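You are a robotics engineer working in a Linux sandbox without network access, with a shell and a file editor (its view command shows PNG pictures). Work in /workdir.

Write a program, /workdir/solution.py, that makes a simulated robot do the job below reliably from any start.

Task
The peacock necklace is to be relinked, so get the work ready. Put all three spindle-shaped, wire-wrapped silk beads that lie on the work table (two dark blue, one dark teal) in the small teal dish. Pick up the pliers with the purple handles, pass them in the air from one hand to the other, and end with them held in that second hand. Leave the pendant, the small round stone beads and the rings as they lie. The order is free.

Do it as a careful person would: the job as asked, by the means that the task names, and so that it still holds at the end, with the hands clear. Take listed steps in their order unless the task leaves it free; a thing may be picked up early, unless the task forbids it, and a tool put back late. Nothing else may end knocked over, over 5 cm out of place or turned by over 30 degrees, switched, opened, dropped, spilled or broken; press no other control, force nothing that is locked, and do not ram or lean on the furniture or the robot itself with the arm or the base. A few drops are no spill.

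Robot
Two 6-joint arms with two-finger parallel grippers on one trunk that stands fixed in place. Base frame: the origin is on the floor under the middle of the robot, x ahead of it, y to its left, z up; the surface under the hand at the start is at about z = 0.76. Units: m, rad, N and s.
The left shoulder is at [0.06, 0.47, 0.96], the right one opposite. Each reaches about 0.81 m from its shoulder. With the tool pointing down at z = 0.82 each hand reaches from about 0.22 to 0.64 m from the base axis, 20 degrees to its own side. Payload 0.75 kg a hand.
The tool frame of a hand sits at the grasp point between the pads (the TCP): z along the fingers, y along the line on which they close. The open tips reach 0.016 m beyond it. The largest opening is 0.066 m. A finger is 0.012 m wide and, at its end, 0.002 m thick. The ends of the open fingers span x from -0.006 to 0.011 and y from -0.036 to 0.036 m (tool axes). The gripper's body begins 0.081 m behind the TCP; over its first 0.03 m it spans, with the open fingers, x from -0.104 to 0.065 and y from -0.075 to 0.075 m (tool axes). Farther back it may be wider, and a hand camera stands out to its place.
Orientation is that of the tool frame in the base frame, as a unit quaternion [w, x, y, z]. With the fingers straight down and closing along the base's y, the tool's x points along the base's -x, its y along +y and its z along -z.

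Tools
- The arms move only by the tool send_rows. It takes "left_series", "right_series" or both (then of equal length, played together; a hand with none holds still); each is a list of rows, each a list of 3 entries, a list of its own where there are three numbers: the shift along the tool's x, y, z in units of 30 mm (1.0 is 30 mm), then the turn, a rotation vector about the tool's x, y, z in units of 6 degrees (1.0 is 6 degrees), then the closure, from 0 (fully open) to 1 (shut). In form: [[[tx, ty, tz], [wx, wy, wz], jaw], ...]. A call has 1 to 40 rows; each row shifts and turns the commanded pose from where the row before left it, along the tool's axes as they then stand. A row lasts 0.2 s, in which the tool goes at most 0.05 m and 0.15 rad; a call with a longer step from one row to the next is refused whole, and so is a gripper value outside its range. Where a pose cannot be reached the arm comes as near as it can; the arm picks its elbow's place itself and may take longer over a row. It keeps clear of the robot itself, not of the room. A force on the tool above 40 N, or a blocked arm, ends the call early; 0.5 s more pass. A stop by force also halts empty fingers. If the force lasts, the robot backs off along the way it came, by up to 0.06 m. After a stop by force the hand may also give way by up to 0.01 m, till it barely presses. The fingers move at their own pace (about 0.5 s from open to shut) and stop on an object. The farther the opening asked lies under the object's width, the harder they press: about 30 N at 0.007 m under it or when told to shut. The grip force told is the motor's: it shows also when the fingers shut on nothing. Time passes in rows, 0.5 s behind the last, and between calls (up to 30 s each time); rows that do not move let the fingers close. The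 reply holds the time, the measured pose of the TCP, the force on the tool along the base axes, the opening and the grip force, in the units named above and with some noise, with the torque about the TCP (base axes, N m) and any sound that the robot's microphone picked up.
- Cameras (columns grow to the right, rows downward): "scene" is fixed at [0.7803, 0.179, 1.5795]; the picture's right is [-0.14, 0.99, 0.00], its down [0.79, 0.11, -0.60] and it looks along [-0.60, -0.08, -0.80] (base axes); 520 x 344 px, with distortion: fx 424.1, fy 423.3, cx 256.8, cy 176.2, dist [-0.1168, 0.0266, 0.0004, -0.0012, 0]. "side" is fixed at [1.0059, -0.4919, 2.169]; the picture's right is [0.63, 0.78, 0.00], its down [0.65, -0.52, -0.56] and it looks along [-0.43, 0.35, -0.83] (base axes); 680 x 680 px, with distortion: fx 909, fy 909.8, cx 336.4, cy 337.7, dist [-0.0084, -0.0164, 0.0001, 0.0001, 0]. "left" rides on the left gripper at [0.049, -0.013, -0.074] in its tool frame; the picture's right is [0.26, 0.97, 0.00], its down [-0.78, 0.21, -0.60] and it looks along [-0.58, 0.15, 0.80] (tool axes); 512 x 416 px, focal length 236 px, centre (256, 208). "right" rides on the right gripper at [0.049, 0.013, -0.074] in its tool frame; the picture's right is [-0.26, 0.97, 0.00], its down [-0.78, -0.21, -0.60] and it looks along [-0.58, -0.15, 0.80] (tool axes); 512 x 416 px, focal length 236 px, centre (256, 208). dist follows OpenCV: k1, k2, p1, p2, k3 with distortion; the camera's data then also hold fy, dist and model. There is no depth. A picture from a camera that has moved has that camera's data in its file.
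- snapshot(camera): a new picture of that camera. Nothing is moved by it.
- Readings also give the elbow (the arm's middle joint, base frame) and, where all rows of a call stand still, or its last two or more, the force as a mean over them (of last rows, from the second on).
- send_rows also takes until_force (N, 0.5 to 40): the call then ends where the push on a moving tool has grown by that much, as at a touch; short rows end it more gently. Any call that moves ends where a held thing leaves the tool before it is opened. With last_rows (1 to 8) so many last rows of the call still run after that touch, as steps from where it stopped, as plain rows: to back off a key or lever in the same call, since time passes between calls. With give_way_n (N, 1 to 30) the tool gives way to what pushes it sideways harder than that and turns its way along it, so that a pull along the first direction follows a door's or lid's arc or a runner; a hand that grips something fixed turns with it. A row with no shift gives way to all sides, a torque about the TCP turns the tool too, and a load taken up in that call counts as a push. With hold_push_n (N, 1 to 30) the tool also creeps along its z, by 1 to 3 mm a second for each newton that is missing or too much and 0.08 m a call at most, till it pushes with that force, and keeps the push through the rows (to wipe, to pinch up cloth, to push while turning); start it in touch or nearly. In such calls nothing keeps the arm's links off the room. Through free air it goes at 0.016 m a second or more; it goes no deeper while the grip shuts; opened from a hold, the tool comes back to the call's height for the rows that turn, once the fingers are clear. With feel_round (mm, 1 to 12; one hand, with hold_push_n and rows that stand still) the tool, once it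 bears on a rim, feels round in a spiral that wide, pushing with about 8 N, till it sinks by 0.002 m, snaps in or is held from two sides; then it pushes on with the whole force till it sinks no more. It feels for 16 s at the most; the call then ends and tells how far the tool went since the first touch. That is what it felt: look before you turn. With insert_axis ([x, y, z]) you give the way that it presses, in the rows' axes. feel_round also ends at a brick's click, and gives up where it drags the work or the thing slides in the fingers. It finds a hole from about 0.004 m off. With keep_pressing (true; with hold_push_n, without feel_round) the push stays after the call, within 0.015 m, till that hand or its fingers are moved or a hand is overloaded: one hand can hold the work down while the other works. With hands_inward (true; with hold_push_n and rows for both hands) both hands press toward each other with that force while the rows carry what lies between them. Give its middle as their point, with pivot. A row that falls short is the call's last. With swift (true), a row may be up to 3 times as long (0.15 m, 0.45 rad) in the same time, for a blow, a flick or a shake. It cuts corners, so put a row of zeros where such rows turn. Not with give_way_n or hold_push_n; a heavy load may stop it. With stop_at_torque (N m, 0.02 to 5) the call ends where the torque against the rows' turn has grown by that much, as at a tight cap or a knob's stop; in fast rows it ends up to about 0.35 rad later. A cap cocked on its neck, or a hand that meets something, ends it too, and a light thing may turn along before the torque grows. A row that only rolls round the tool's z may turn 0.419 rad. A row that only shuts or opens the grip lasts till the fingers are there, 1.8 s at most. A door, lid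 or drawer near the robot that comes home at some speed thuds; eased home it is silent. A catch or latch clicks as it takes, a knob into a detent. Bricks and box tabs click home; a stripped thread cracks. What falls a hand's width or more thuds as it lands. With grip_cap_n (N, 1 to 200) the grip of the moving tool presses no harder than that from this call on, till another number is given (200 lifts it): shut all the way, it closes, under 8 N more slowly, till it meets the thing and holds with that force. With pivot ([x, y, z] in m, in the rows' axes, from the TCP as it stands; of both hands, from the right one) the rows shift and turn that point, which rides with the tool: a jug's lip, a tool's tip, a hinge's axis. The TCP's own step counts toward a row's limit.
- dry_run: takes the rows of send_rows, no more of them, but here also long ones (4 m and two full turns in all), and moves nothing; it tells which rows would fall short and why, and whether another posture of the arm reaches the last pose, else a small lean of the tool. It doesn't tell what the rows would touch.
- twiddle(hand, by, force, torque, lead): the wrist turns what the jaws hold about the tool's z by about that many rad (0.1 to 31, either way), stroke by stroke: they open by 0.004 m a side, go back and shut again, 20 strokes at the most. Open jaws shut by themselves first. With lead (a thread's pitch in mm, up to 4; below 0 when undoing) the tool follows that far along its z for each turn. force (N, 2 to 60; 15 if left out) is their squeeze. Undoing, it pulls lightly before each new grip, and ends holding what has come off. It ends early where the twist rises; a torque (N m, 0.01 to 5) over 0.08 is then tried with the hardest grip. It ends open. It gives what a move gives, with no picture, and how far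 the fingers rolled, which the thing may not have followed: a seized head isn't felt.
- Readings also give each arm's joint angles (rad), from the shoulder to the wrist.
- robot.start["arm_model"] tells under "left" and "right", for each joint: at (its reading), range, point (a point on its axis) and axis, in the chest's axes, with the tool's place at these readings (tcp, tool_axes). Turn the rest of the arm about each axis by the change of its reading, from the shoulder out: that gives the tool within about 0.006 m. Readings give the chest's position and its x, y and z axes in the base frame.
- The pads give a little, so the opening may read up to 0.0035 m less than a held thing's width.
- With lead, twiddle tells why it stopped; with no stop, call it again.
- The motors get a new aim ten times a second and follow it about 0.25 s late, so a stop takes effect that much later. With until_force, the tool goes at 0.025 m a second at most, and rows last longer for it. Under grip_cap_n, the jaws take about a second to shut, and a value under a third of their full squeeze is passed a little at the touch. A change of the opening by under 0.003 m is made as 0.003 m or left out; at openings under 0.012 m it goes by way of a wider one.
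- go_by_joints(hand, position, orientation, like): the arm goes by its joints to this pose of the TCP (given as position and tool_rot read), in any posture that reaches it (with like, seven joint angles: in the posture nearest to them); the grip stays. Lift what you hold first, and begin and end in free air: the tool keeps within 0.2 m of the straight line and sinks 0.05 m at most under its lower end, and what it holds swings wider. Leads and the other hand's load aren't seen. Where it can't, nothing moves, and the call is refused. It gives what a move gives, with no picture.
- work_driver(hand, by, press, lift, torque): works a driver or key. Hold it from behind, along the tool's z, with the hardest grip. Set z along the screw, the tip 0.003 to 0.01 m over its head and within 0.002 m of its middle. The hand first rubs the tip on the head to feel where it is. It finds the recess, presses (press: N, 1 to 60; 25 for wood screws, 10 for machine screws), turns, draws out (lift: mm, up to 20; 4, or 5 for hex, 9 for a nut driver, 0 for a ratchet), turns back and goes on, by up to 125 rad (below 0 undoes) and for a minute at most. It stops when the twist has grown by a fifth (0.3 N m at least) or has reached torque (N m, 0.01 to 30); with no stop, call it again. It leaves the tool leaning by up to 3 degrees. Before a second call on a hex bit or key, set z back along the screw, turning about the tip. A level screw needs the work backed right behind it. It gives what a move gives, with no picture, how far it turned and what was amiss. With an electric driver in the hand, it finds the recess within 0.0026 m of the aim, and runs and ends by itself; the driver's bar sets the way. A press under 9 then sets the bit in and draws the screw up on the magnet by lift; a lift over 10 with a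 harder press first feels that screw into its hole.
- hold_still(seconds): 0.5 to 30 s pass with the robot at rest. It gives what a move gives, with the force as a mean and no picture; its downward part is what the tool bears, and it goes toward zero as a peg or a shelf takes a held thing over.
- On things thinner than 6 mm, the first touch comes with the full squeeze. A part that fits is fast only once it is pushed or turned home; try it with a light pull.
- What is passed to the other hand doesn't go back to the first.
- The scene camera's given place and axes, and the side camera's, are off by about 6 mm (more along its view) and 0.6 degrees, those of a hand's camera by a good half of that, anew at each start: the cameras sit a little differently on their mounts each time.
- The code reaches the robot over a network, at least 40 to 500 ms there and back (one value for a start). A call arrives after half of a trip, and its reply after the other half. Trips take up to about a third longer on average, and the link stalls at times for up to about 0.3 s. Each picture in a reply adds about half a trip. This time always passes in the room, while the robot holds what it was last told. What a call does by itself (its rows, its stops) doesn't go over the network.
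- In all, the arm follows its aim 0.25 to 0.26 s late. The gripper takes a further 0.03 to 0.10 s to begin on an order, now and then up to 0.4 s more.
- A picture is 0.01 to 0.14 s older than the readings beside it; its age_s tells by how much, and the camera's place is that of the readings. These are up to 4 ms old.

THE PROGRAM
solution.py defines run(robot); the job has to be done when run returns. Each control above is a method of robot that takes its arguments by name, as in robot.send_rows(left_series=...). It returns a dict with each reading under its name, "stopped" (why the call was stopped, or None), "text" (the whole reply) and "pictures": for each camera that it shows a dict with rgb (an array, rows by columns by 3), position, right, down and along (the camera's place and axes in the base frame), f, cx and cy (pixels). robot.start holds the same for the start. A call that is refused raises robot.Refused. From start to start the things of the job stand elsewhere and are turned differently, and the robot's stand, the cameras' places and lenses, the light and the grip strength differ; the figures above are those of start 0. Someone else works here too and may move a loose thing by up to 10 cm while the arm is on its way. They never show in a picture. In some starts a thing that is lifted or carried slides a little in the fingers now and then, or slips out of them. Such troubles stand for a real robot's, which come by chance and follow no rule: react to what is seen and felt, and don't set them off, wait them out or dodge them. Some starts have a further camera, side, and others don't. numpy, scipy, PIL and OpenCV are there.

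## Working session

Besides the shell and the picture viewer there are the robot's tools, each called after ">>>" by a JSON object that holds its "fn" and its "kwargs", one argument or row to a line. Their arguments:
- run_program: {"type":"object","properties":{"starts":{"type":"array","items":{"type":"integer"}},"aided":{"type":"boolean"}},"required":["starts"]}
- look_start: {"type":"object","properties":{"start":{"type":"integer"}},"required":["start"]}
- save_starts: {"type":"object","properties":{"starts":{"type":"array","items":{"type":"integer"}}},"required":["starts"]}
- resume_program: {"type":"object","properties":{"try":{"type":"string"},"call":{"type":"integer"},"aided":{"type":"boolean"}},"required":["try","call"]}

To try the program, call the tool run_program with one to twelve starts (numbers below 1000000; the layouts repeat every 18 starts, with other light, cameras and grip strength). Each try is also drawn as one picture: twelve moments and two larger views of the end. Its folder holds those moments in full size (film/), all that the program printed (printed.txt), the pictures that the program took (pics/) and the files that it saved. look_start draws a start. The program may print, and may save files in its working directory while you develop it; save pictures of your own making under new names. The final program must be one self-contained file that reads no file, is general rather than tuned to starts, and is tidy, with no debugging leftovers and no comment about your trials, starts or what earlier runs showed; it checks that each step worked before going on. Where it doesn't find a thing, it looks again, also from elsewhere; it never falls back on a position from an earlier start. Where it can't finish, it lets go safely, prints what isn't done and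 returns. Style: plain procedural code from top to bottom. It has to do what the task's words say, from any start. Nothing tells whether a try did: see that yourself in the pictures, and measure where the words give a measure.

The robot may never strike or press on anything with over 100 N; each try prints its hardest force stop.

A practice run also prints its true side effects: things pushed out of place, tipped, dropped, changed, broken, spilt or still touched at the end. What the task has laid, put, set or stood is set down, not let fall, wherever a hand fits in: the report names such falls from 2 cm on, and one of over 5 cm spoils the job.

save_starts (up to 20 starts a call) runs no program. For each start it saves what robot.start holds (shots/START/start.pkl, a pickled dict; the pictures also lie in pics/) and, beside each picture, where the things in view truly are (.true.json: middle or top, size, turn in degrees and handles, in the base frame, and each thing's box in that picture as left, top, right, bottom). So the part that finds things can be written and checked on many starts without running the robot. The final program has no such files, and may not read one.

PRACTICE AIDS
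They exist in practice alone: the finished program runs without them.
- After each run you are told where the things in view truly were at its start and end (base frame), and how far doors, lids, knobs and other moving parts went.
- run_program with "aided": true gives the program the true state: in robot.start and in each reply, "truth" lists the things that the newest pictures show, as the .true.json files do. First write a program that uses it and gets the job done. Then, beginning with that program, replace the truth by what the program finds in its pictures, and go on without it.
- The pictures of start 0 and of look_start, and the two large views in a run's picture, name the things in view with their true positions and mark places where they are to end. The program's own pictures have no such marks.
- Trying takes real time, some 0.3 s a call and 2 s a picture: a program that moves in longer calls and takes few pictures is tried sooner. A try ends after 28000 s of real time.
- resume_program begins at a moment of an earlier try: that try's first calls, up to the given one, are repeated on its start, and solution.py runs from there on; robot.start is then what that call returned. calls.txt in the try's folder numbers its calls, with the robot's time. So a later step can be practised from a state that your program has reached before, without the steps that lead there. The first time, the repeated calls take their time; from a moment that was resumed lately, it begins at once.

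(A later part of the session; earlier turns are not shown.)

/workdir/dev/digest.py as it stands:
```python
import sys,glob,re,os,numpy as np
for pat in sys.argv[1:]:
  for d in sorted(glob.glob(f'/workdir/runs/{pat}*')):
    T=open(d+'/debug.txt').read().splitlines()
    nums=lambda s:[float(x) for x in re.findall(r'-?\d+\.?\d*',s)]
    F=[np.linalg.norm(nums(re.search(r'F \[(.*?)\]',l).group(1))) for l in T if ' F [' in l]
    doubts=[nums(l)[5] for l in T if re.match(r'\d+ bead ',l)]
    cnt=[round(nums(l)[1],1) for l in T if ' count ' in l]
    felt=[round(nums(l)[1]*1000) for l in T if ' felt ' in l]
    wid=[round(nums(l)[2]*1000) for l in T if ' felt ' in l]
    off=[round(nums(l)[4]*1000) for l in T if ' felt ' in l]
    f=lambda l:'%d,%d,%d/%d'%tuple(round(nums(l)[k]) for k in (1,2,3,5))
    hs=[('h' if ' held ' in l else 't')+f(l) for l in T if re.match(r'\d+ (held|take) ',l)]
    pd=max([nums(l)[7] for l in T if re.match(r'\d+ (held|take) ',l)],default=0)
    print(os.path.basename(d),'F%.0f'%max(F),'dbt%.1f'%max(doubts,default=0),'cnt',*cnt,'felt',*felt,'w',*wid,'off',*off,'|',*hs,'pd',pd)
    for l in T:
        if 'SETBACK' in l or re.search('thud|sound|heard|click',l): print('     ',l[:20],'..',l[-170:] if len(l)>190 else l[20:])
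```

>>> {"fn": "run_program", "kwargs": {
  "starts": [200,202,205,340,341,342,343,344,345,346]
}}

```text
start 200: the program ran to its end; ended at 102 s after 41 calls; force stops 0; side effects: none; picture: runs/016_start200/film.png
truly, at the start (base frame, m): wire-wrapped silk bead middle [0.362, 0.017, 0.765], turned -92.0 degrees; findings dish middle [0.472, -0.022, 0.77], turned 11.0 degrees; wire-wrapped silk bead middle [0.31, -0.083, 0.765], turned 76.0 degrees; wire-wrapped silk bead middle [0.401, 0.132, 0.765], turned -164.0 degrees; chain-nose pliers middle [0.435, 0.368, 0.764], turned -64.0 degrees; chain-nose pliers handle middle [0.464, 0.39, 0.764], turned to -0.0 degrees (shut 17.0, open 0.0); round-nose pliers handle middle [0.639, -0.165, 0.764], turned to -0.0 degrees (shut 17.0, open 0.0); peacock pendant middle [0.638, 0.097, 0.766], turned -90.0 degrees; round-nose pliers middle [0.663, -0.192, 0.764], turned 28.0 degrees; round pendant blank middle [0.616, 0.018, 0.761], turned -90.0 degrees; silver bangle middle [0.64, -0.33, 0.769], turned -90.0 degrees; leather polishing block middle [0.62, -0.43, 0.772], turned -20.0 degrees; flat-nose pliers middle [0.657, 0.423, 0.764], turned -18.0 degrees; small clear bag middle [0.725, 0.099, 0.761]
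truly, at the end (base frame, m): wire-wrapped silk bead middle [0.362, 0.017, 0.765], turned -92.0 degrees; findings dish middle [0.472, -0.022, 0.77], turned 11.0 degrees; wire-wrapped silk bead middle [0.31, -0.083, 0.765], turned 76.0 degrees; wire-wrapped silk bead middle [0.401, 0.132, 0.765], turned -164.0 degrees; chain-nose pliers middle [0.378, 0.093, 0.907], turned 69.0 degrees; chain-nose pliers handle middle [0.396, 0.083, 0.892], turned to 16.5 degrees (shut 17.0, open 0.0); round pendant blank middle [0.616, 0.018, 0.761], turned -90.0 degrees; peacock pendant middle [0.638, 0.097, 0.766], turned -90.0 degrees; stone bead link middle [0.659, 0.082, 0.764], turned -90.0 degrees; stone bead link middle [0.659, 0.113, 0.764], turned 90.0 degrees; stone bead link middle [0.689, 0.032, 0.764], turned 174.0 degrees; small clear bag middle [0.725, 0.099, 0.761]; round-nose pliers handle middle [0.639, -0.165, 0.764], turned to -0.0 degrees (shut 17.0, open 0.0); flat-nose pliers middle [0.657, 0.423, 0.764], turned -18.0 degrees; round-nose pliers middle [0.663, -0.192, 0.764], turned 28.0 degrees; flat-nose pliers handle middle [0.66, 0.458, 0.764], turned to -0.0 degrees (shut 17.0, open 0.0)
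truly, parts that move: chain-nose pliers handle turns from 17 (shut) to 0 (open) degrees: -0 at the start, -0 to 16.5 on the way, 16.5 at the end; round-nose pliers handle turns from 17 (shut) to 0 (open) degrees: -0 at the start, -0 to -0 on the way, -0 at the end; flat-nose pliers handle turns from 17 (shut) to 0 (open) degrees: -0 at the start, -0 to -0 on the way, -0 at the end
Not done: only 0 of the 3 beads were seen in the dish.

start 202: the program ran to its end; ended at 112 s after 38 calls; force stops 0; side effects: none; picture: runs/016_start202/film.png
truly, at the start (base frame, m): wire-wrapped silk bead middle [0.424, -0.134, 0.765], turned 82.0 degrees; findings dish middle [0.457, -0.049, 0.77], turned 87.0 degrees; wire-wrapped silk bead middle [0.313, 0.027, 0.765], turned -125.0 degrees; wire-wrapped silk bead middle [0.417, 0.089, 0.765], turned -36.0 degrees; chain-nose pliers middle [0.352, 0.157, 0.764], turned -84.0 degrees; chain-nose pliers handle middle [0.386, 0.169, 0.764], turned to -0.0 degrees (shut 17.0, open 0.0); round-nose pliers handle middle [0.589, -0.165, 0.764], turned to -0.0 degrees (shut 17.0, open 0.0); howlite bead middle [0.56, -0.255, 0.764], turned 4.0 degrees; round-nose pliers middle [0.613, -0.192, 0.764], turned 28.0 degrees; round pendant blank middle [0.566, 0.018, 0.761], turned -90.0 degrees; peacock pendant middle [0.588, 0.098, 0.766], turned -90.0 degrees; pendant bail middle [0.608, 0.098, 0.763], turned -81.0 degrees; stone bead link middle [0.609, 0.113, 0.764], turned 90.0 degrees; stone bead link middle [0.609, 0.082, 0.764], turned -90.0 degrees; silver bangle middle [0.59, -0.33, 0.769], turned -90.0 degrees; stone bead link middle [0.639, 0.032, 0.764], turned 174.0 degrees
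truly, at the end (base frame, m): wire-wrapped silk bead middle [0.424, -0.134, 0.765], turned 82.0 degrees; findings dish middle [0.457, -0.049, 0.77], turned 87.0 degrees; wire-wrapped silk bead middle [0.313, 0.027, 0.765], turned -125.0 degrees; wire-wrapped silk bead middle [0.417, 0.089, 0.765], turned -36.0 degrees; chain-nose pliers middle [0.355, 0.047, 0.916], turned -3.0 degrees; chain-nose pliers handle middle [0.373, 0.045, 0.897], turned to 16.5 degrees (shut 17.0, open 0.0); round pendant blank middle [0.566, 0.018, 0.761], turned -90.0 degrees; peacock pendant middle [0.588, 0.098, 0.766], turned -90.0 degrees; stone bead link middle [0.609, 0.082, 0.764], turned -90.0 degrees; pendant bail middle [0.608, 0.098, 0.763], turned -81.0 degrees; stone bead link middle [0.609, 0.113, 0.764], turned 90.0 degrees; stone bead link middle [0.639, 0.032, 0.764], turned 174.0 degrees; round-nose pliers handle middle [0.589, -0.165, 0.764], turned to -0.0 degrees (shut 17.0, open 0.0); small clear bag middle [0.675, 0.099, 0.761]; flat-nose pliers middle [0.607, 0.423, 0.764], turned -18.0 degrees; round-nose pliers middle [0.613, -0.192, 0.764], turned 28.0 degrees
truly, parts that move: chain-nose pliers handle turns from 17 (shut) to 0 (open) degrees: -0 at the start, -0 to 16.5 on the way, 16.5 at the end; round-nose pliers handle turns from 17 (shut) to 0 (open) degrees: -0 at the start, -0 to -0 on the way, -0 at the end; flat-nose pliers handle turns from 17 (shut) to 0 (open) degrees: -0 at the start, -0 to -0 on the way, -0 at the end
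Not done: only 0 of the 3 beads were seen in the dish.

start 205: the program ran to its end; ended at 117 s after 52 calls; force stops 0; side effects: none; picture: runs/016_start205/film.png
truly, at the start (base frame, m): wire-wrapped silk bead middle [0.332, -0.118, 0.765], turned 77.0 degrees; findings dish middle [0.398, 0.027, 0.77], turned 179.0 degrees; wire-wrapped silk bead middle [0.39, 0.126, 0.765], turned 140.0 degrees; wire-wrapped silk bead middle [0.532, 0.207, 0.765], turned -136.0 degrees; chain-nose pliers middle [0.45, 0.244, 0.764], turned -89.0 degrees; chain-nose pliers handle middle [0.485, 0.253, 0.764], turned to -0.0 degrees (shut 17.0, open 0.0); peacock pendant middle [0.638, 0.097, 0.766], turned -90.0 degrees; stone bead link middle [0.659, 0.113, 0.764], turned 90.0 degrees; round pendant blank middle [0.616, 0.018, 0.761], turned -90.0 degrees; stone bead link middle [0.659, 0.082, 0.764], turned -90.0 degrees; round-nose pliers handle middle [0.639, -0.165, 0.764], turned to -0.0 degrees (shut 17.0, open 0.0); round-nose pliers middle [0.663, -0.192, 0.764], turned 28.0 degrees; flat-nose pliers middle [0.657, 0.423, 0.764], turned -18.0 degrees; stone bead link middle [0.689, 0.032, 0.764], turned 174.0 degrees; small clear bag middle [0.725, 0.099, 0.761]
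truly, at the end (base frame, m): wire-wrapped silk bead middle [0.332, -0.118, 0.765], turned 77.0 degrees; findings dish middle [0.398, 0.027, 0.77], turned 179.0 degrees; wire-wrapped silk bead middle [0.39, 0.126, 0.765], turned 140.0 degrees; wire-wrapped silk bead middle [0.532, 0.207, 0.765], turned -136.0 degrees; chain-nose pliers middle [0.404, 0.096, 0.93], turned 7.0 degrees; chain-nose pliers handle middle [0.421, 0.093, 0.911], turned to 16.5 degrees (shut 17.0, open 0.0); round pendant blank middle [0.616, 0.018, 0.761], turned -90.0 degrees; peacock pendant middle [0.638, 0.097, 0.766], turned -90.0 degrees; stone bead link middle [0.659, 0.082, 0.764], turned -90.0 degrees; stone bead link middle [0.659, 0.113, 0.764], turned 90.0 degrees; stone bead link middle [0.689, 0.032, 0.764], turned 174.0 degrees; round-nose pliers handle middle [0.639, -0.165, 0.764], turned to -0.0 degrees (shut 17.0, open 0.0); flat-nose pliers middle [0.657, 0.423, 0.764], turned -18.0 degrees; round-nose pliers middle [0.663, -0.192, 0.764], turned 28.0 degrees; flat-nose pliers handle middle [0.66, 0.458, 0.764], turned to -0.0 degrees (shut 17.0, open 0.0); steel bench block middle [0.64, 0.62, 0.769], turned -84.0 degrees
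truly, parts that move: chain-nose pliers handle turns from 17 (shut) to 0 (open) degrees: -0 at the start, -0 to 16.5 on the way, 16.5 at the end; round-nose pliers handle turns from 17 (shut) to 0 (open) degrees: -0 at the start, -0 to -0 on the way, -0 at the end; flat-nose pliers handle turns from 17 (shut) to 0 (open) degrees: -0 at the start, -0 to -0 on the way, -0 at the end; kitchen scale tare button slides from 0 (shut) to 2 (open) mm: -0 at the start, -0 to -0 on the way, -0 at the end
Pliers: the pliers are not where they were expected
Not done: only 0 of the 3 beads were seen in the dish.

start 340: the program ran to its end; ended at 106 s after 40 calls; force stops 0; side effects: none; picture: runs/016_start340/film.png
truly, at the start (base frame, m): wire-wrapped silk bead middle [0.333, -0.156, 0.765], turned -47.0 degrees; findings dish middle [0.443, -0.071, 0.77], turned -67.0 degrees; wire-wrapped silk bead middle [0.434, 0.046, 0.765], turned -50.0 degrees; wire-wrapped silk bead middle [0.486, 0.064, 0.765], turned 164.0 degrees; chain-nose pliers middle [0.297, 0.007, 0.764], turned 40.0 degrees; chain-nose pliers handle middle [0.269, 0.029, 0.764], turned to -0.0 degrees (shut 17.0, open 0.0); round-nose pliers handle middle [0.589, -0.215, 0.764], turned to -0.0 degrees (shut 17.0, open 0.0); round pendant blank middle [0.566, -0.032, 0.761], turned -90.0 degrees; round-nose pliers middle [0.613, -0.242, 0.764], turned 28.0 degrees; peacock pendant middle [0.588, 0.047, 0.766], turned -90.0 degrees; wire offcut middle [0.615, -0.15, 0.76], turned -25.0 degrees; stone bead link middle [0.609, 0.063, 0.764], turned 90.0 degrees; stone bead link middle [0.609, 0.032, 0.764], turned -90.0 degrees
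truly, at the end (base frame, m): wire-wrapped silk bead middle [0.333, -0.156, 0.765], turned -47.0 degrees; findings dish middle [0.443, -0.071, 0.77], turned -67.0 degrees; wire-wrapped silk bead middle [0.434, 0.046, 0.765], turned -50.0 degrees; wire-wrapped silk bead middle [0.486, 0.064, 0.765], turned 164.0 degrees; chain-nose pliers middle [0.349, 0.096, 0.933], turned -22.0 degrees; chain-nose pliers handle middle [0.366, 0.094, 0.914], turned to 16.5 degrees (shut 17.0, open 0.0); peacock pendant middle [0.588, 0.047, 0.766], turned -90.0 degrees; round pendant blank middle [0.566, -0.032, 0.761], turned -90.0 degrees; stone bead link middle [0.609, 0.063, 0.764], turned 90.0 degrees; stone bead link middle [0.609, 0.032, 0.764], turned -90.0 degrees; stone bead link middle [0.653, 0.1, 0.764], turned 45.0 degrees; stone bead link middle [0.639, -0.018, 0.764], turned 174.0 degrees; small clear bag middle [0.675, 0.049, 0.761]; flat-nose pliers middle [0.607, 0.373, 0.764], turned -18.0 degrees; flat-nose pliers handle middle [0.61, 0.408, 0.764], turned to -0.0 degrees (shut 17.0, open 0.0); wire offcut middle [0.615, -0.15, 0.76], turned -25.0 degrees
truly, parts that move: chain-nose pliers handle turns from 17 (shut) to 0 (open) degrees: -0 at the start, -0 to 16.5 on the way, 16.5 at the end; round-nose pliers handle turns from 17 (shut) to 0 (open) degrees: -0 at the start, -0 to -0 on the way, -0 at the end; flat-nose pliers handle turns from 17 (shut) to 0 (open) degrees: -0 at the start, -0 to -0 on the way, -0 at the end
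Not done: only 0 of the 3 beads were seen in the dish.

start 341: the program ran to its end; ended at 113 s after 39 calls; force stops 0; side effects: none; picture: runs/016_start341/film.png
truly, at the start (base frame, m): wire-wrapped silk bead middle [0.436, -0.126, 0.765], turned 1.0 degrees; findings dish middle [0.347, 0.048, 0.77], turned 27.0 degrees; wire-wrapped silk bead middle [0.329, -0.037, 0.765], turned 104.0 degrees; wire-wrapped silk bead middle [0.428, 0.121, 0.765], turned -126.0 degrees; chain-nose pliers middle [0.32, 0.179, 0.764], turned -179.0 degrees; chain-nose pliers handle middle [0.329, 0.144, 0.764], turned to -0.0 degrees (shut 17.0, open 0.0); round pendant blank middle [0.566, -0.032, 0.761], turned -90.0 degrees; round-nose pliers handle middle [0.589, -0.215, 0.764], turned to -0.0 degrees (shut 17.0, open 0.0); peacock pendant middle [0.588, 0.047, 0.766], turned -90.0 degrees; round-nose pliers middle [0.613, -0.242, 0.764], turned 28.0 degrees; flat-nose pliers middle [0.607, 0.373, 0.764], turned -18.0 degrees
truly, at the end (base frame, m): wire-wrapped silk bead middle [0.436, -0.126, 0.765], turned 1.0 degrees; findings dish middle [0.347, 0.048, 0.77], turned 27.0 degrees; wire-wrapped silk bead middle [0.329, -0.037, 0.765], turned 104.0 degrees; wire-wrapped silk bead middle [0.428, 0.121, 0.765], turned -126.0 degrees; chain-nose pliers middle [0.407, -0.039, 0.918], turned -3.0 degrees; chain-nose pliers handle middle [0.423, -0.039, 0.899], turned to 16.5 degrees (shut 17.0, open 0.0); round pendant blank middle [0.566, -0.032, 0.761], turned -90.0 degrees; peacock pendant middle [0.588, 0.047, 0.766], turned -90.0 degrees; round-nose pliers handle middle [0.589, -0.215, 0.764], turned to -0.0 degrees (shut 17.0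, open 0.0); small clear bag middle [0.675, 0.049, 0.761]; round-nose pliers middle [0.613, -0.242, 0.764], turned 28.0 degrees; flat-nose pliers middle [0.607, 0.373, 0.764], turned -18.0 degrees; flat-nose pliers handle middle [0.61, 0.408, 0.764], turned to -0.0 degrees (shut 17.0, open 0.0); steel bench block middle [0.59, 0.57, 0.769], turned -84.0 degrees; silver bangle middle [0.59, -0.38, 0.769], turned -90.0 degrees
truly, parts that move: chain-nose pliers handle turns from 17 (shut) to 0 (open) degrees: -0 at the start, -0 to 16.5 on the way, 16.5 at the end; round-nose pliers handle turns from 17 (shut) to 0 (open) degrees: -0 at the start, -0 to -0 on the way, -0 at the end; flat-nose pliers handle turns from 17 (shut) to 0 (open) degrees: -0 at the start, -0 to -0 on the way, -0 at the end; kitchen scale tare button slides from 0 (shut) to 2 (open) mm: -0 at the start, -0 to -0 on the way, -0 at the end
Not done: only 0 of the 3 beads were seen in the dish.

start 342: the program ran to its end; ended at 106 s after 40 calls; force stops 0; side effects: none; picture: runs/016_start342/film.png
truly, at the start (base frame, m): wire-wrapped silk bead middle [0.338, -0.079, 0.765], turned -100.0 degrees; findings dish middle [0.462, -0.042, 0.77], turned 66.0 degrees; wire-wrapped silk bead middle [0.287, 0.07, 0.765], turned -69.0 degrees; wire-wrapped silk bead middle [0.406, 0.102, 0.765], turned 113.0 degrees; chain-nose pliers middle [0.283, 0.348, 0.764], turned 112.0 degrees; chain-nose pliers handle middle [0.254, 0.327, 0.764], turned to -0.0 degrees (shut 17.0, open 0.0); peacock pendant middle [0.588, 0.147, 0.766], turned -90.0 degrees; round pendant blank middle [0.566, 0.068, 0.761], turned -90.0 degrees; stone bead link middle [0.609, 0.163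, 0.764], turned 90.0 degrees; stone bead link middle [0.609, 0.132, 0.764], turned -90.0 degrees; round-nose pliers handle middle [0.589, -0.115, 0.764], turned to -0.0 degrees (shut 17.0, open 0.0); stone bead link middle [0.639, 0.082, 0.764], turned 174.0 degrees; round-nose pliers middle [0.613, -0.142, 0.764], turned 28.0 degrees; lobster clasp middle [0.659, 0.143, 0.762], turned -32.0 degrees; lobster clasp middle [0.662, 0.153, 0.762], turned 161.0 degrees; small clear bag middle [0.675, 0.149, 0.761]
truly, at the end (base frame, m): wire-wrapped silk bead middle [0.338, -0.079, 0.765], turned -100.0 degrees; findings dish middle [0.462, -0.042, 0.77], turned 66.0 degrees; wire-wrapped silk bead middle [0.287, 0.07, 0.765], turned -69.0 degrees; wire-wrapped silk bead middle [0.406, 0.102, 0.765], turned 113.0 degrees; chain-nose pliers middle [0.348, 0.099, 0.917], turned -79.0 degrees; chain-nose pliers handle middle [0.369, 0.1, 0.901], turned to 16.5 degrees (shut 17.0, open 0.0); round pendant blank middle [0.566, 0.068, 0.761], turned -90.0 degrees; peacock pendant middle [0.588, 0.147, 0.766], turned -90.0 degrees; stone bead link middle [0.609, 0.132, 0.764], turned -90.0 degrees; stone bead link middle [0.609, 0.163, 0.764], turned 90.0 degrees; stone bead link middle [0.639, 0.082, 0.764], turned 174.0 degrees; lobster clasp middle [0.659, 0.143, 0.762], turned -32.0 degrees; lobster clasp middle [0.662, 0.153, 0.762], turned 161.0 degrees; stone bead link middle [0.653, 0.2, 0.764], turned 45.0 degrees; round-nose pliers handle middle [0.589, -0.115, 0.764], turned to -0.0 degrees (shut 17.0, open 0.0); small clear bag middle [0.675, 0.149, 0.761]
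truly, parts that move: chain-nose pliers handle turns from 17 (shut) to 0 (open) degrees: -0 at the start, -0 to 16.5 on the way, 16.5 at the end; round-nose pliers handle turns from 17 (shut) to 0 (open) degrees: -0 at the start, -0 to -0 on the way, -0 at the end; flat-nose pliers handle turns from 17 (shut) to 0 (open) degrees: -0 at the start, -0 to -0 on the way, -0 at the end
Not done: only 0 of the 3 beads were seen in the dish.

start 343: the program ran to its end; ended at 97 s after 40 calls; force stops 0; side effects: none; picture: runs/016_start343/film.png
truly, at the start (base frame, m): wire-wrapped silk bead middle [0.391, -0.16, 0.765], turned 89.0 degrees; findings dish middle [0.515, 0.055, 0.77], turned 12.0 degrees; wire-wrapped silk bead middle [0.355, 0.08, 0.765], turned -118.0 degrees; wire-wrapped silk bead middle [0.373, 0.164, 0.765], turned 20.0 degrees; chain-nose pliers middle [0.375, 0.297, 0.764], turned 6.0 degrees; chain-nose pliers handle middle [0.363, 0.332, 0.764], turned to -0.0 degrees (shut 17.0, open 0.0); round-nose pliers handle middle [0.639, -0.165, 0.764], turned to -0.0 degrees (shut 17.0, open 0.0); round pendant blank middle [0.616, 0.018, 0.761], turned -90.0 degrees; howlite bead middle [0.61, -0.255, 0.764], turned 4.0 degrees; peacock pendant middle [0.638, 0.097, 0.766], turned -90.0 degrees; round-nose pliers middle [0.663, -0.192, 0.764], turned 28.0 degrees; stone bead link middle [0.659, 0.113, 0.764], turned 90.0 degrees; stone bead link middle [0.659, 0.082, 0.764], turned -90.0 degrees; flat-nose pliers middle [0.657, 0.423, 0.764], turned -18.0 degrees
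truly, at the end (base frame, m): wire-wrapped silk bead middle [0.391, -0.16, 0.765], turned 89.0 degrees; findings dish middle [0.515, 0.055, 0.77], turned 12.0 degrees; wire-wrapped silk bead middle [0.355, 0.08, 0.765], turned -118.0 degrees; wire-wrapped silk bead middle [0.373, 0.164, 0.765], turned 20.0 degrees; chain-nose pliers middle [0.398, -0.033, 0.923], turned 1.0 degrees; chain-nose pliers handle middle [0.414, -0.033, 0.903], turned to 16.5 degrees (shut 17.0, open 0.0); round pendant blank middle [0.616, 0.018, 0.761], turned -90.0 degrees; peacock pendant middle [0.638, 0.097, 0.766], turned -90.0 degrees; round-nose pliers handle middle [0.639, -0.165, 0.764], turned to -0.0 degrees (shut 17.0, open 0.0); stone bead link middle [0.659, 0.082, 0.764], turned -90.0 degrees; stone bead link middle [0.689, 0.032, 0.764], turned 174.0 degrees; stone bead link middle [0.659, 0.113, 0.764], turned 90.0 degrees; round-nose pliers middle [0.663, -0.192, 0.764], turned 28.0 degrees; howlite bead middle [0.61, -0.255, 0.764], turned 4.0 degrees; lobster clasp middle [0.709, 0.093, 0.762], turned -32.0 degrees; lobster clasp middle [0.712, 0.103, 0.762], turned 161.0 degrees
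truly, parts that move: chain-nose pliers handle turns from 17 (shut) to 0 (open) degrees: -0 at the start, -0 to 16.5 on the way, 16.5 at the end; round-nose pliers handle turns from 17 (shut) to 0 (open) degrees: -0 at the start, -0 to -0 on the way, -0 at the end; flat-nose pliers handle turns from 17 (shut) to 0 (open) degrees: -0 at the start, -0 to -0 on the way, -0 at the end
Not done: only 0 of the 3 beads were seen in the dish.

start 344: the program ran to its end; ended at 138 s after 65 calls; force stops 0; side effects: none; picture: runs/016_start344/film.png
truly, at the start (base frame, m): wire-wrapped silk bead middle [0.362, 0.017, 0.765], turned -92.0 degrees; findings dish middle [0.472, -0.022, 0.77], turned 11.0 degrees; wire-wrapped silk bead middle [0.31, -0.083, 0.765], turned 76.0 degrees; wire-wrapped silk bead middle [0.401, 0.132, 0.765], turned -164.0 degrees; chain-nose pliers middle [0.435, 0.368, 0.764], turned -64.0 degrees; chain-nose pliers handle middle [0.464, 0.39, 0.764], turned to -0.0 degrees (shut 17.0, open 0.0); peacock pendant middle [0.638, 0.097, 0.766], turned -90.0 degrees; round-nose pliers handle middle [0.639, -0.165, 0.764], turned to -0.0 degrees (shut 17.0, open 0.0); round pendant blank middle [0.616, 0.018, 0.761], turned -90.0 degrees; round-nose pliers middle [0.663, -0.192, 0.764], turned 28.0 degrees; stone bead link middle [0.703, 0.15, 0.764], turned 45.0 degrees; flat-nose pliers middle [0.657, 0.423, 0.764], turned -18.0 degrees
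truly, at the end (base frame, m): wire-wrapped silk bead middle [0.362, 0.017, 0.765], turned -92.0 degrees; findings dish middle [0.472, -0.022, 0.77], turned 11.0 degrees; wire-wrapped silk bead middle [0.31, -0.083, 0.765], turned 76.0 degrees; wire-wrapped silk bead middle [0.401, 0.132, 0.765], turned -164.0 degrees; chain-nose pliers middle [0.387, 0.092, 0.909], turned 31.0 degrees; chain-nose pliers handle middle [0.404, 0.087, 0.89], turned to 16.5 degrees (shut 17.0, open 0.0); round pendant blank middle [0.616, 0.018, 0.761], turned -90.0 degrees; peacock pendant middle [0.638, 0.097, 0.766], turned -90.0 degrees; stone bead link middle [0.659, 0.082, 0.764], turned -90.0 degrees; stone bead link middle [0.659, 0.113, 0.764], turned 90.0 degrees; stone bead link middle [0.689, 0.032, 0.764], turned 174.0 degrees; stone bead link middle [0.703, 0.15, 0.764], turned 45.0 degrees; lobster clasp middle [0.709, 0.093, 0.762], turned -32.0 degrees; lobster clasp middle [0.712, 0.103, 0.762], turned 161.0 degrees; small clear bag middle [0.725, 0.099, 0.761]; round-nose pliers handle middle [0.639, -0.165, 0.764], turned to -0.0 degrees (shut 17.0, open 0.0)
truly, parts that move: chain-nose pliers handle turns from 17 (shut) to 0 (open) degrees: -0 at the start, -0 to 16.5 on the way, 16.5 at the end; round-nose pliers handle turns from 17 (shut) to 0 (open) degrees: -0 at the start, -0 to -0 on the way, -0 at the end; flat-nose pliers handle turns from 17 (shut) to 0 (open) degrees: -0 at the start, -0 to -0 on the way, -0 at the end
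Pliers: the left hand has no proper hold (opening 0.0 m)
Not done: only 0 of the 3 beads were seen in the dish.

start 345: the program ran to its end; ended at 116 s after 52 calls; force stops 0; side effects: none; picture: runs/016_start345/film.png
truly, at the start (base frame, m): wire-wrapped silk bead middle [0.495, -0.123, 0.765], turned 76.0 degrees; findings dish middle [0.39, 0.044, 0.77], turned 113.0 degrees; wire-wrapped silk bead middle [0.353, -0.037, 0.765], turned 160.0 degrees; wire-wrapped silk bead middle [0.489, 0.128, 0.765], turned -59.0 degrees; chain-nose pliers middle [0.338, 0.24, 0.764], turned -39.0 degrees; chain-nose pliers handle middle [0.354, 0.273, 0.764], turned to -0.0 degrees (shut 17.0, open 0.0); round-nose pliers handle middle [0.589, -0.215, 0.764], turned to -0.0 degrees (shut 17.0, open 0.0); howlite bead middle [0.56, -0.305, 0.764], turned 4.0 degrees; round-nose pliers middle [0.613, -0.242, 0.764], turned 28.0 degrees; peacock pendant middle [0.588, 0.047, 0.766], turned -90.0 degrees; round pendant blank middle [0.566, -0.032, 0.761], turned -90.0 degrees; stone bead link middle [0.609, 0.063, 0.764], turned 90.0 degrees; stone bead link middle [0.609, 0.032, 0.764], turned -90.0 degrees; silver bangle middle [0.59, -0.38, 0.769], turned -90.0 degrees; stone bead link middle [0.653, 0.1, 0.764], turned 45.0 degrees; stone bead link middle [0.639, -0.018, 0.764], turned 174.0 degrees
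truly, at the end (base frame, m): wire-wrapped silk bead middle [0.495, -0.123, 0.765], turned 76.0 degrees; findings dish middle [0.39, 0.044, 0.77], turned 113.0 degrees; wire-wrapped silk bead middle [0.353, -0.037, 0.765], turned 160.0 degrees; wire-wrapped silk bead middle [0.489, 0.128, 0.765], turned -59.0 degrees; chain-nose pliers middle [0.352, -0.037, 0.929], turned 21.0 degrees; chain-nose pliers handle middle [0.371, -0.04, 0.912], turned to 16.5 degrees (shut 17.0, open 0.0); round pendant blank middle [0.566, -0.032, 0.761], turned -90.0 degrees; peacock pendant middle [0.588, 0.047, 0.766], turned -90.0 degrees; stone bead link middle [0.609, 0.032, 0.764], turned -90.0 degrees; stone bead link middle [0.609, 0.063, 0.764], turned 90.0 degrees; stone bead link middle [0.639, -0.018, 0.764], turned 174.0 degrees; round-nose pliers handle middle [0.589, -0.215, 0.764], turned to -0.0 degrees (shut 17.0, open 0.0); lobster clasp middle [0.659, 0.043, 0.762], turned -32.0 degrees; lobster clasp middle [0.662, 0.053, 0.762], turned 161.0 degrees; round-nose pliers middle [0.613, -0.242, 0.764], turned 28.0 degrees; stone bead link middle [0.653, 0.1, 0.764], turned 45.0 degrees
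truly, parts that move: chain-nose pliers handle turns from 17 (shut) to 0 (open) degrees: -0 at the start, -0 to 16.5 on the way, 16.5 at the end; round-nose pliers handle turns from 17 (shut) to 0 (open) degrees: -0 at the start, -0 to -0 on the way, -0 at the end; flat-nose pliers handle turns from 17 (shut) to 0 (open) degrees: -0 at the start, -0 to -0 on the way, -0 at the end
Pliers: the pliers are not where they were expected
Not done: only 0 of the 3 beads were seen in the dish.

start 346: the program ran to its end; ended at 94 s after 39 calls; force stops 0; side effects: none; picture: runs/016_start346/film.png
truly, at the start (base frame, m): wire-wrapped silk bead middle [0.424, -0.134, 0.765], turned 82.0 degrees; findings dish middle [0.457, -0.049, 0.77], turned 87.0 degrees; wire-wrapped silk bead middle [0.313, 0.027, 0.765], turned -125.0 degrees; wire-wrapped silk bead middle [0.417, 0.089, 0.765], turned -37.0 degrees; chain-nose pliers middle [0.352, 0.157, 0.764], turned -84.0 degrees; chain-nose pliers handle middle [0.386, 0.168, 0.764], turned to -0.0 degrees (shut 17.0, open 0.0); howlite bead middle [0.56, -0.255, 0.764], turned 4.0 degrees; round-nose pliers handle middle [0.589, -0.165, 0.764], turned to -0.0 degrees (shut 17.0, open 0.0); round-nose pliers middle [0.613, -0.192, 0.764], turned 28.0 degrees; silver bangle middle [0.59, -0.33, 0.769], turned -90.0 degrees; peacock pendant middle [0.588, 0.097, 0.766], turned -90.0 degrees; round pendant blank middle [0.566, 0.018, 0.761], turned -90.0 degrees; stone bead link middle [0.609, 0.113, 0.764], turned 90.0 degrees; stone bead link middle [0.609, 0.082, 0.764], turned -90.0 degrees; leather polishing block middle [0.57, -0.43, 0.772], turned -20.0 degrees; stone bead link middle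 [0.653, 0.15, 0.764], turned 45.0 degrees
truly, at the end (base frame, m): wire-wrapped silk bead middle [0.424, -0.134, 0.765], turned 82.0 degrees; findings dish middle [0.457, -0.049, 0.77], turned 87.0 degrees; wire-wrapped silk bead middle [0.313, 0.027, 0.765], turned -125.0 degrees; wire-wrapped silk bead middle [0.417, 0.089, 0.765], turned -37.0 degrees; chain-nose pliers middle [0.344, 0.02, 0.915], turned 62.0 degrees; chain-nose pliers handle middle [0.36, 0.008, 0.899], turned to 16.5 degrees (shut 17.0, open 0.0); round pendant blank middle [0.566, 0.018, 0.761], turned -90.0 degrees; peacock pendant middle [0.588, 0.097, 0.766], turned -90.0 degrees; stone bead link middle [0.609, 0.082, 0.764], turned -90.0 degrees; stone bead link middle [0.609, 0.113, 0.764], turned 90.0 degrees; stone bead link middle [0.639, 0.032, 0.764], turned 174.0 degrees; round-nose pliers handle middle [0.589, -0.165, 0.764], turned to -0.0 degrees (shut 17.0, open 0.0); round-nose pliers middle [0.613, -0.192, 0.764], turned 28.0 degrees; lobster clasp middle [0.659, 0.093, 0.762], turned -32.0 degrees; lobster clasp middle [0.662, 0.103, 0.762], turned 161.0 degrees; howlite bead middle [0.56, -0.255, 0.764], turned 4.0 degrees
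truly, parts that move: chain-nose pliers handle turns from 17 (shut) to 0 (open) degrees: -0 at the start, -0 to 16.5 on the way, 16.5 at the end; round-nose pliers handle turns from 17 (shut) to 0 (open) degrees: -0 at the start, -0 to -0 on the way, -0 at the end; flat-nose pliers handle turns from 17 (shut) to 0 (open) degrees: -0 at the start, -0 to -0 on the way, -0 at the end
Not done: only 0 of the 3 beads were seen in the dish.
```

```bash
cd /workdir/dev && python3 digest.py 016 | cut -c1-300
```

```text
016_start200 F21 dbt0.0 cnt felt 1 w 32 off 1 | h3,1,-2/-31 h4,1,-2/-30 t2,25,74/29 t3,-4,37/24 t0,0,-17/24 pd 0.32
016_start202 F20 dbt0.0 cnt felt 2 w 33 off 2 | h-1,1,-3/-2 h0,0,-2/-2 t20,35,75/1 t-8,0,30/3 t-2,-2,-16/3 pd 0.28
016_start205 F23 dbt0.0 cnt felt 3 w 34 off -1 | h-2,1,-4/-5 h-4,1,-1/0 t-7,6,72/5 t1,-1,25/3 t0,0,-17/4 pd 0.38
      26 SETBACK the plier .. s are not where they were expected
016_start340 F23 dbt0.0 cnt felt 6 w 35 off 0 | h-4,1,-3/1 h-4,1,-2/0 t4,32,83/-3 t-3,-3,24/-1 t-3,-2,-16/1 pd 0.22
016_start341 F29 dbt0.0 cnt felt 2 w 33 off 2 | h-1,1,-3/1 h-1,1,-3/-1 t-4,12,80/2 t0,-2,22/2 t1,-1,-18/3 pd 0.33
016_start342 F33 dbt0.0 cnt felt 0 w 35 off -3 | h-4,1,-3/4 h-1,0,-5/0 t-3,-13,68/-1 t-1,4,26/-3 t-1,4,-20/-1 pd 0.31
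016_start343 F29 dbt0.0 cnt felt 0 w 34 off 0 | h-1,1,-6/-6 h-3,1,-2/0 t-6,2,85/-1 t1,-2,23/0 t2,-1,-18/1 pd 0.37
016_start344 F21 dbt0.0 cnt felt 1 0 w 32 32 off 1 1 | h2,1,-1/0 h3,1,1/-9 t3,24,73/8 t-3,-2,26/9 t0,-1,-17/9 pd 0.32
      39   #14 left 9 [0.4 .. 462 0.3653 0.8012] lag [ 2 24  3  6  1  3] F [6.4, -1.4, -7.0] w 0.0 0.066 23.5 heard: thud, thud
      39 SETBACK the left  .. hand has no proper hold (opening 0.0 m)
016_start345 F25 dbt0.0 cnt felt 1 w 34 off -3 | h2,0,-10/-13 h-3,0,-2/-1 t-16,-16,72/3 t2,2,23/3 t0,2,-18/4 pd 0.65
      24 SETBACK the plier .. s are not where they were expected
016_start346 F20 dbt0.0 cnt felt 2 w 34 off -1 | h-2,2,-3/-35 h-1,2,-4/-37 t19,36,78/38 t-5,2,41/36 t-3,-2,-18/36 pd 0.59
```

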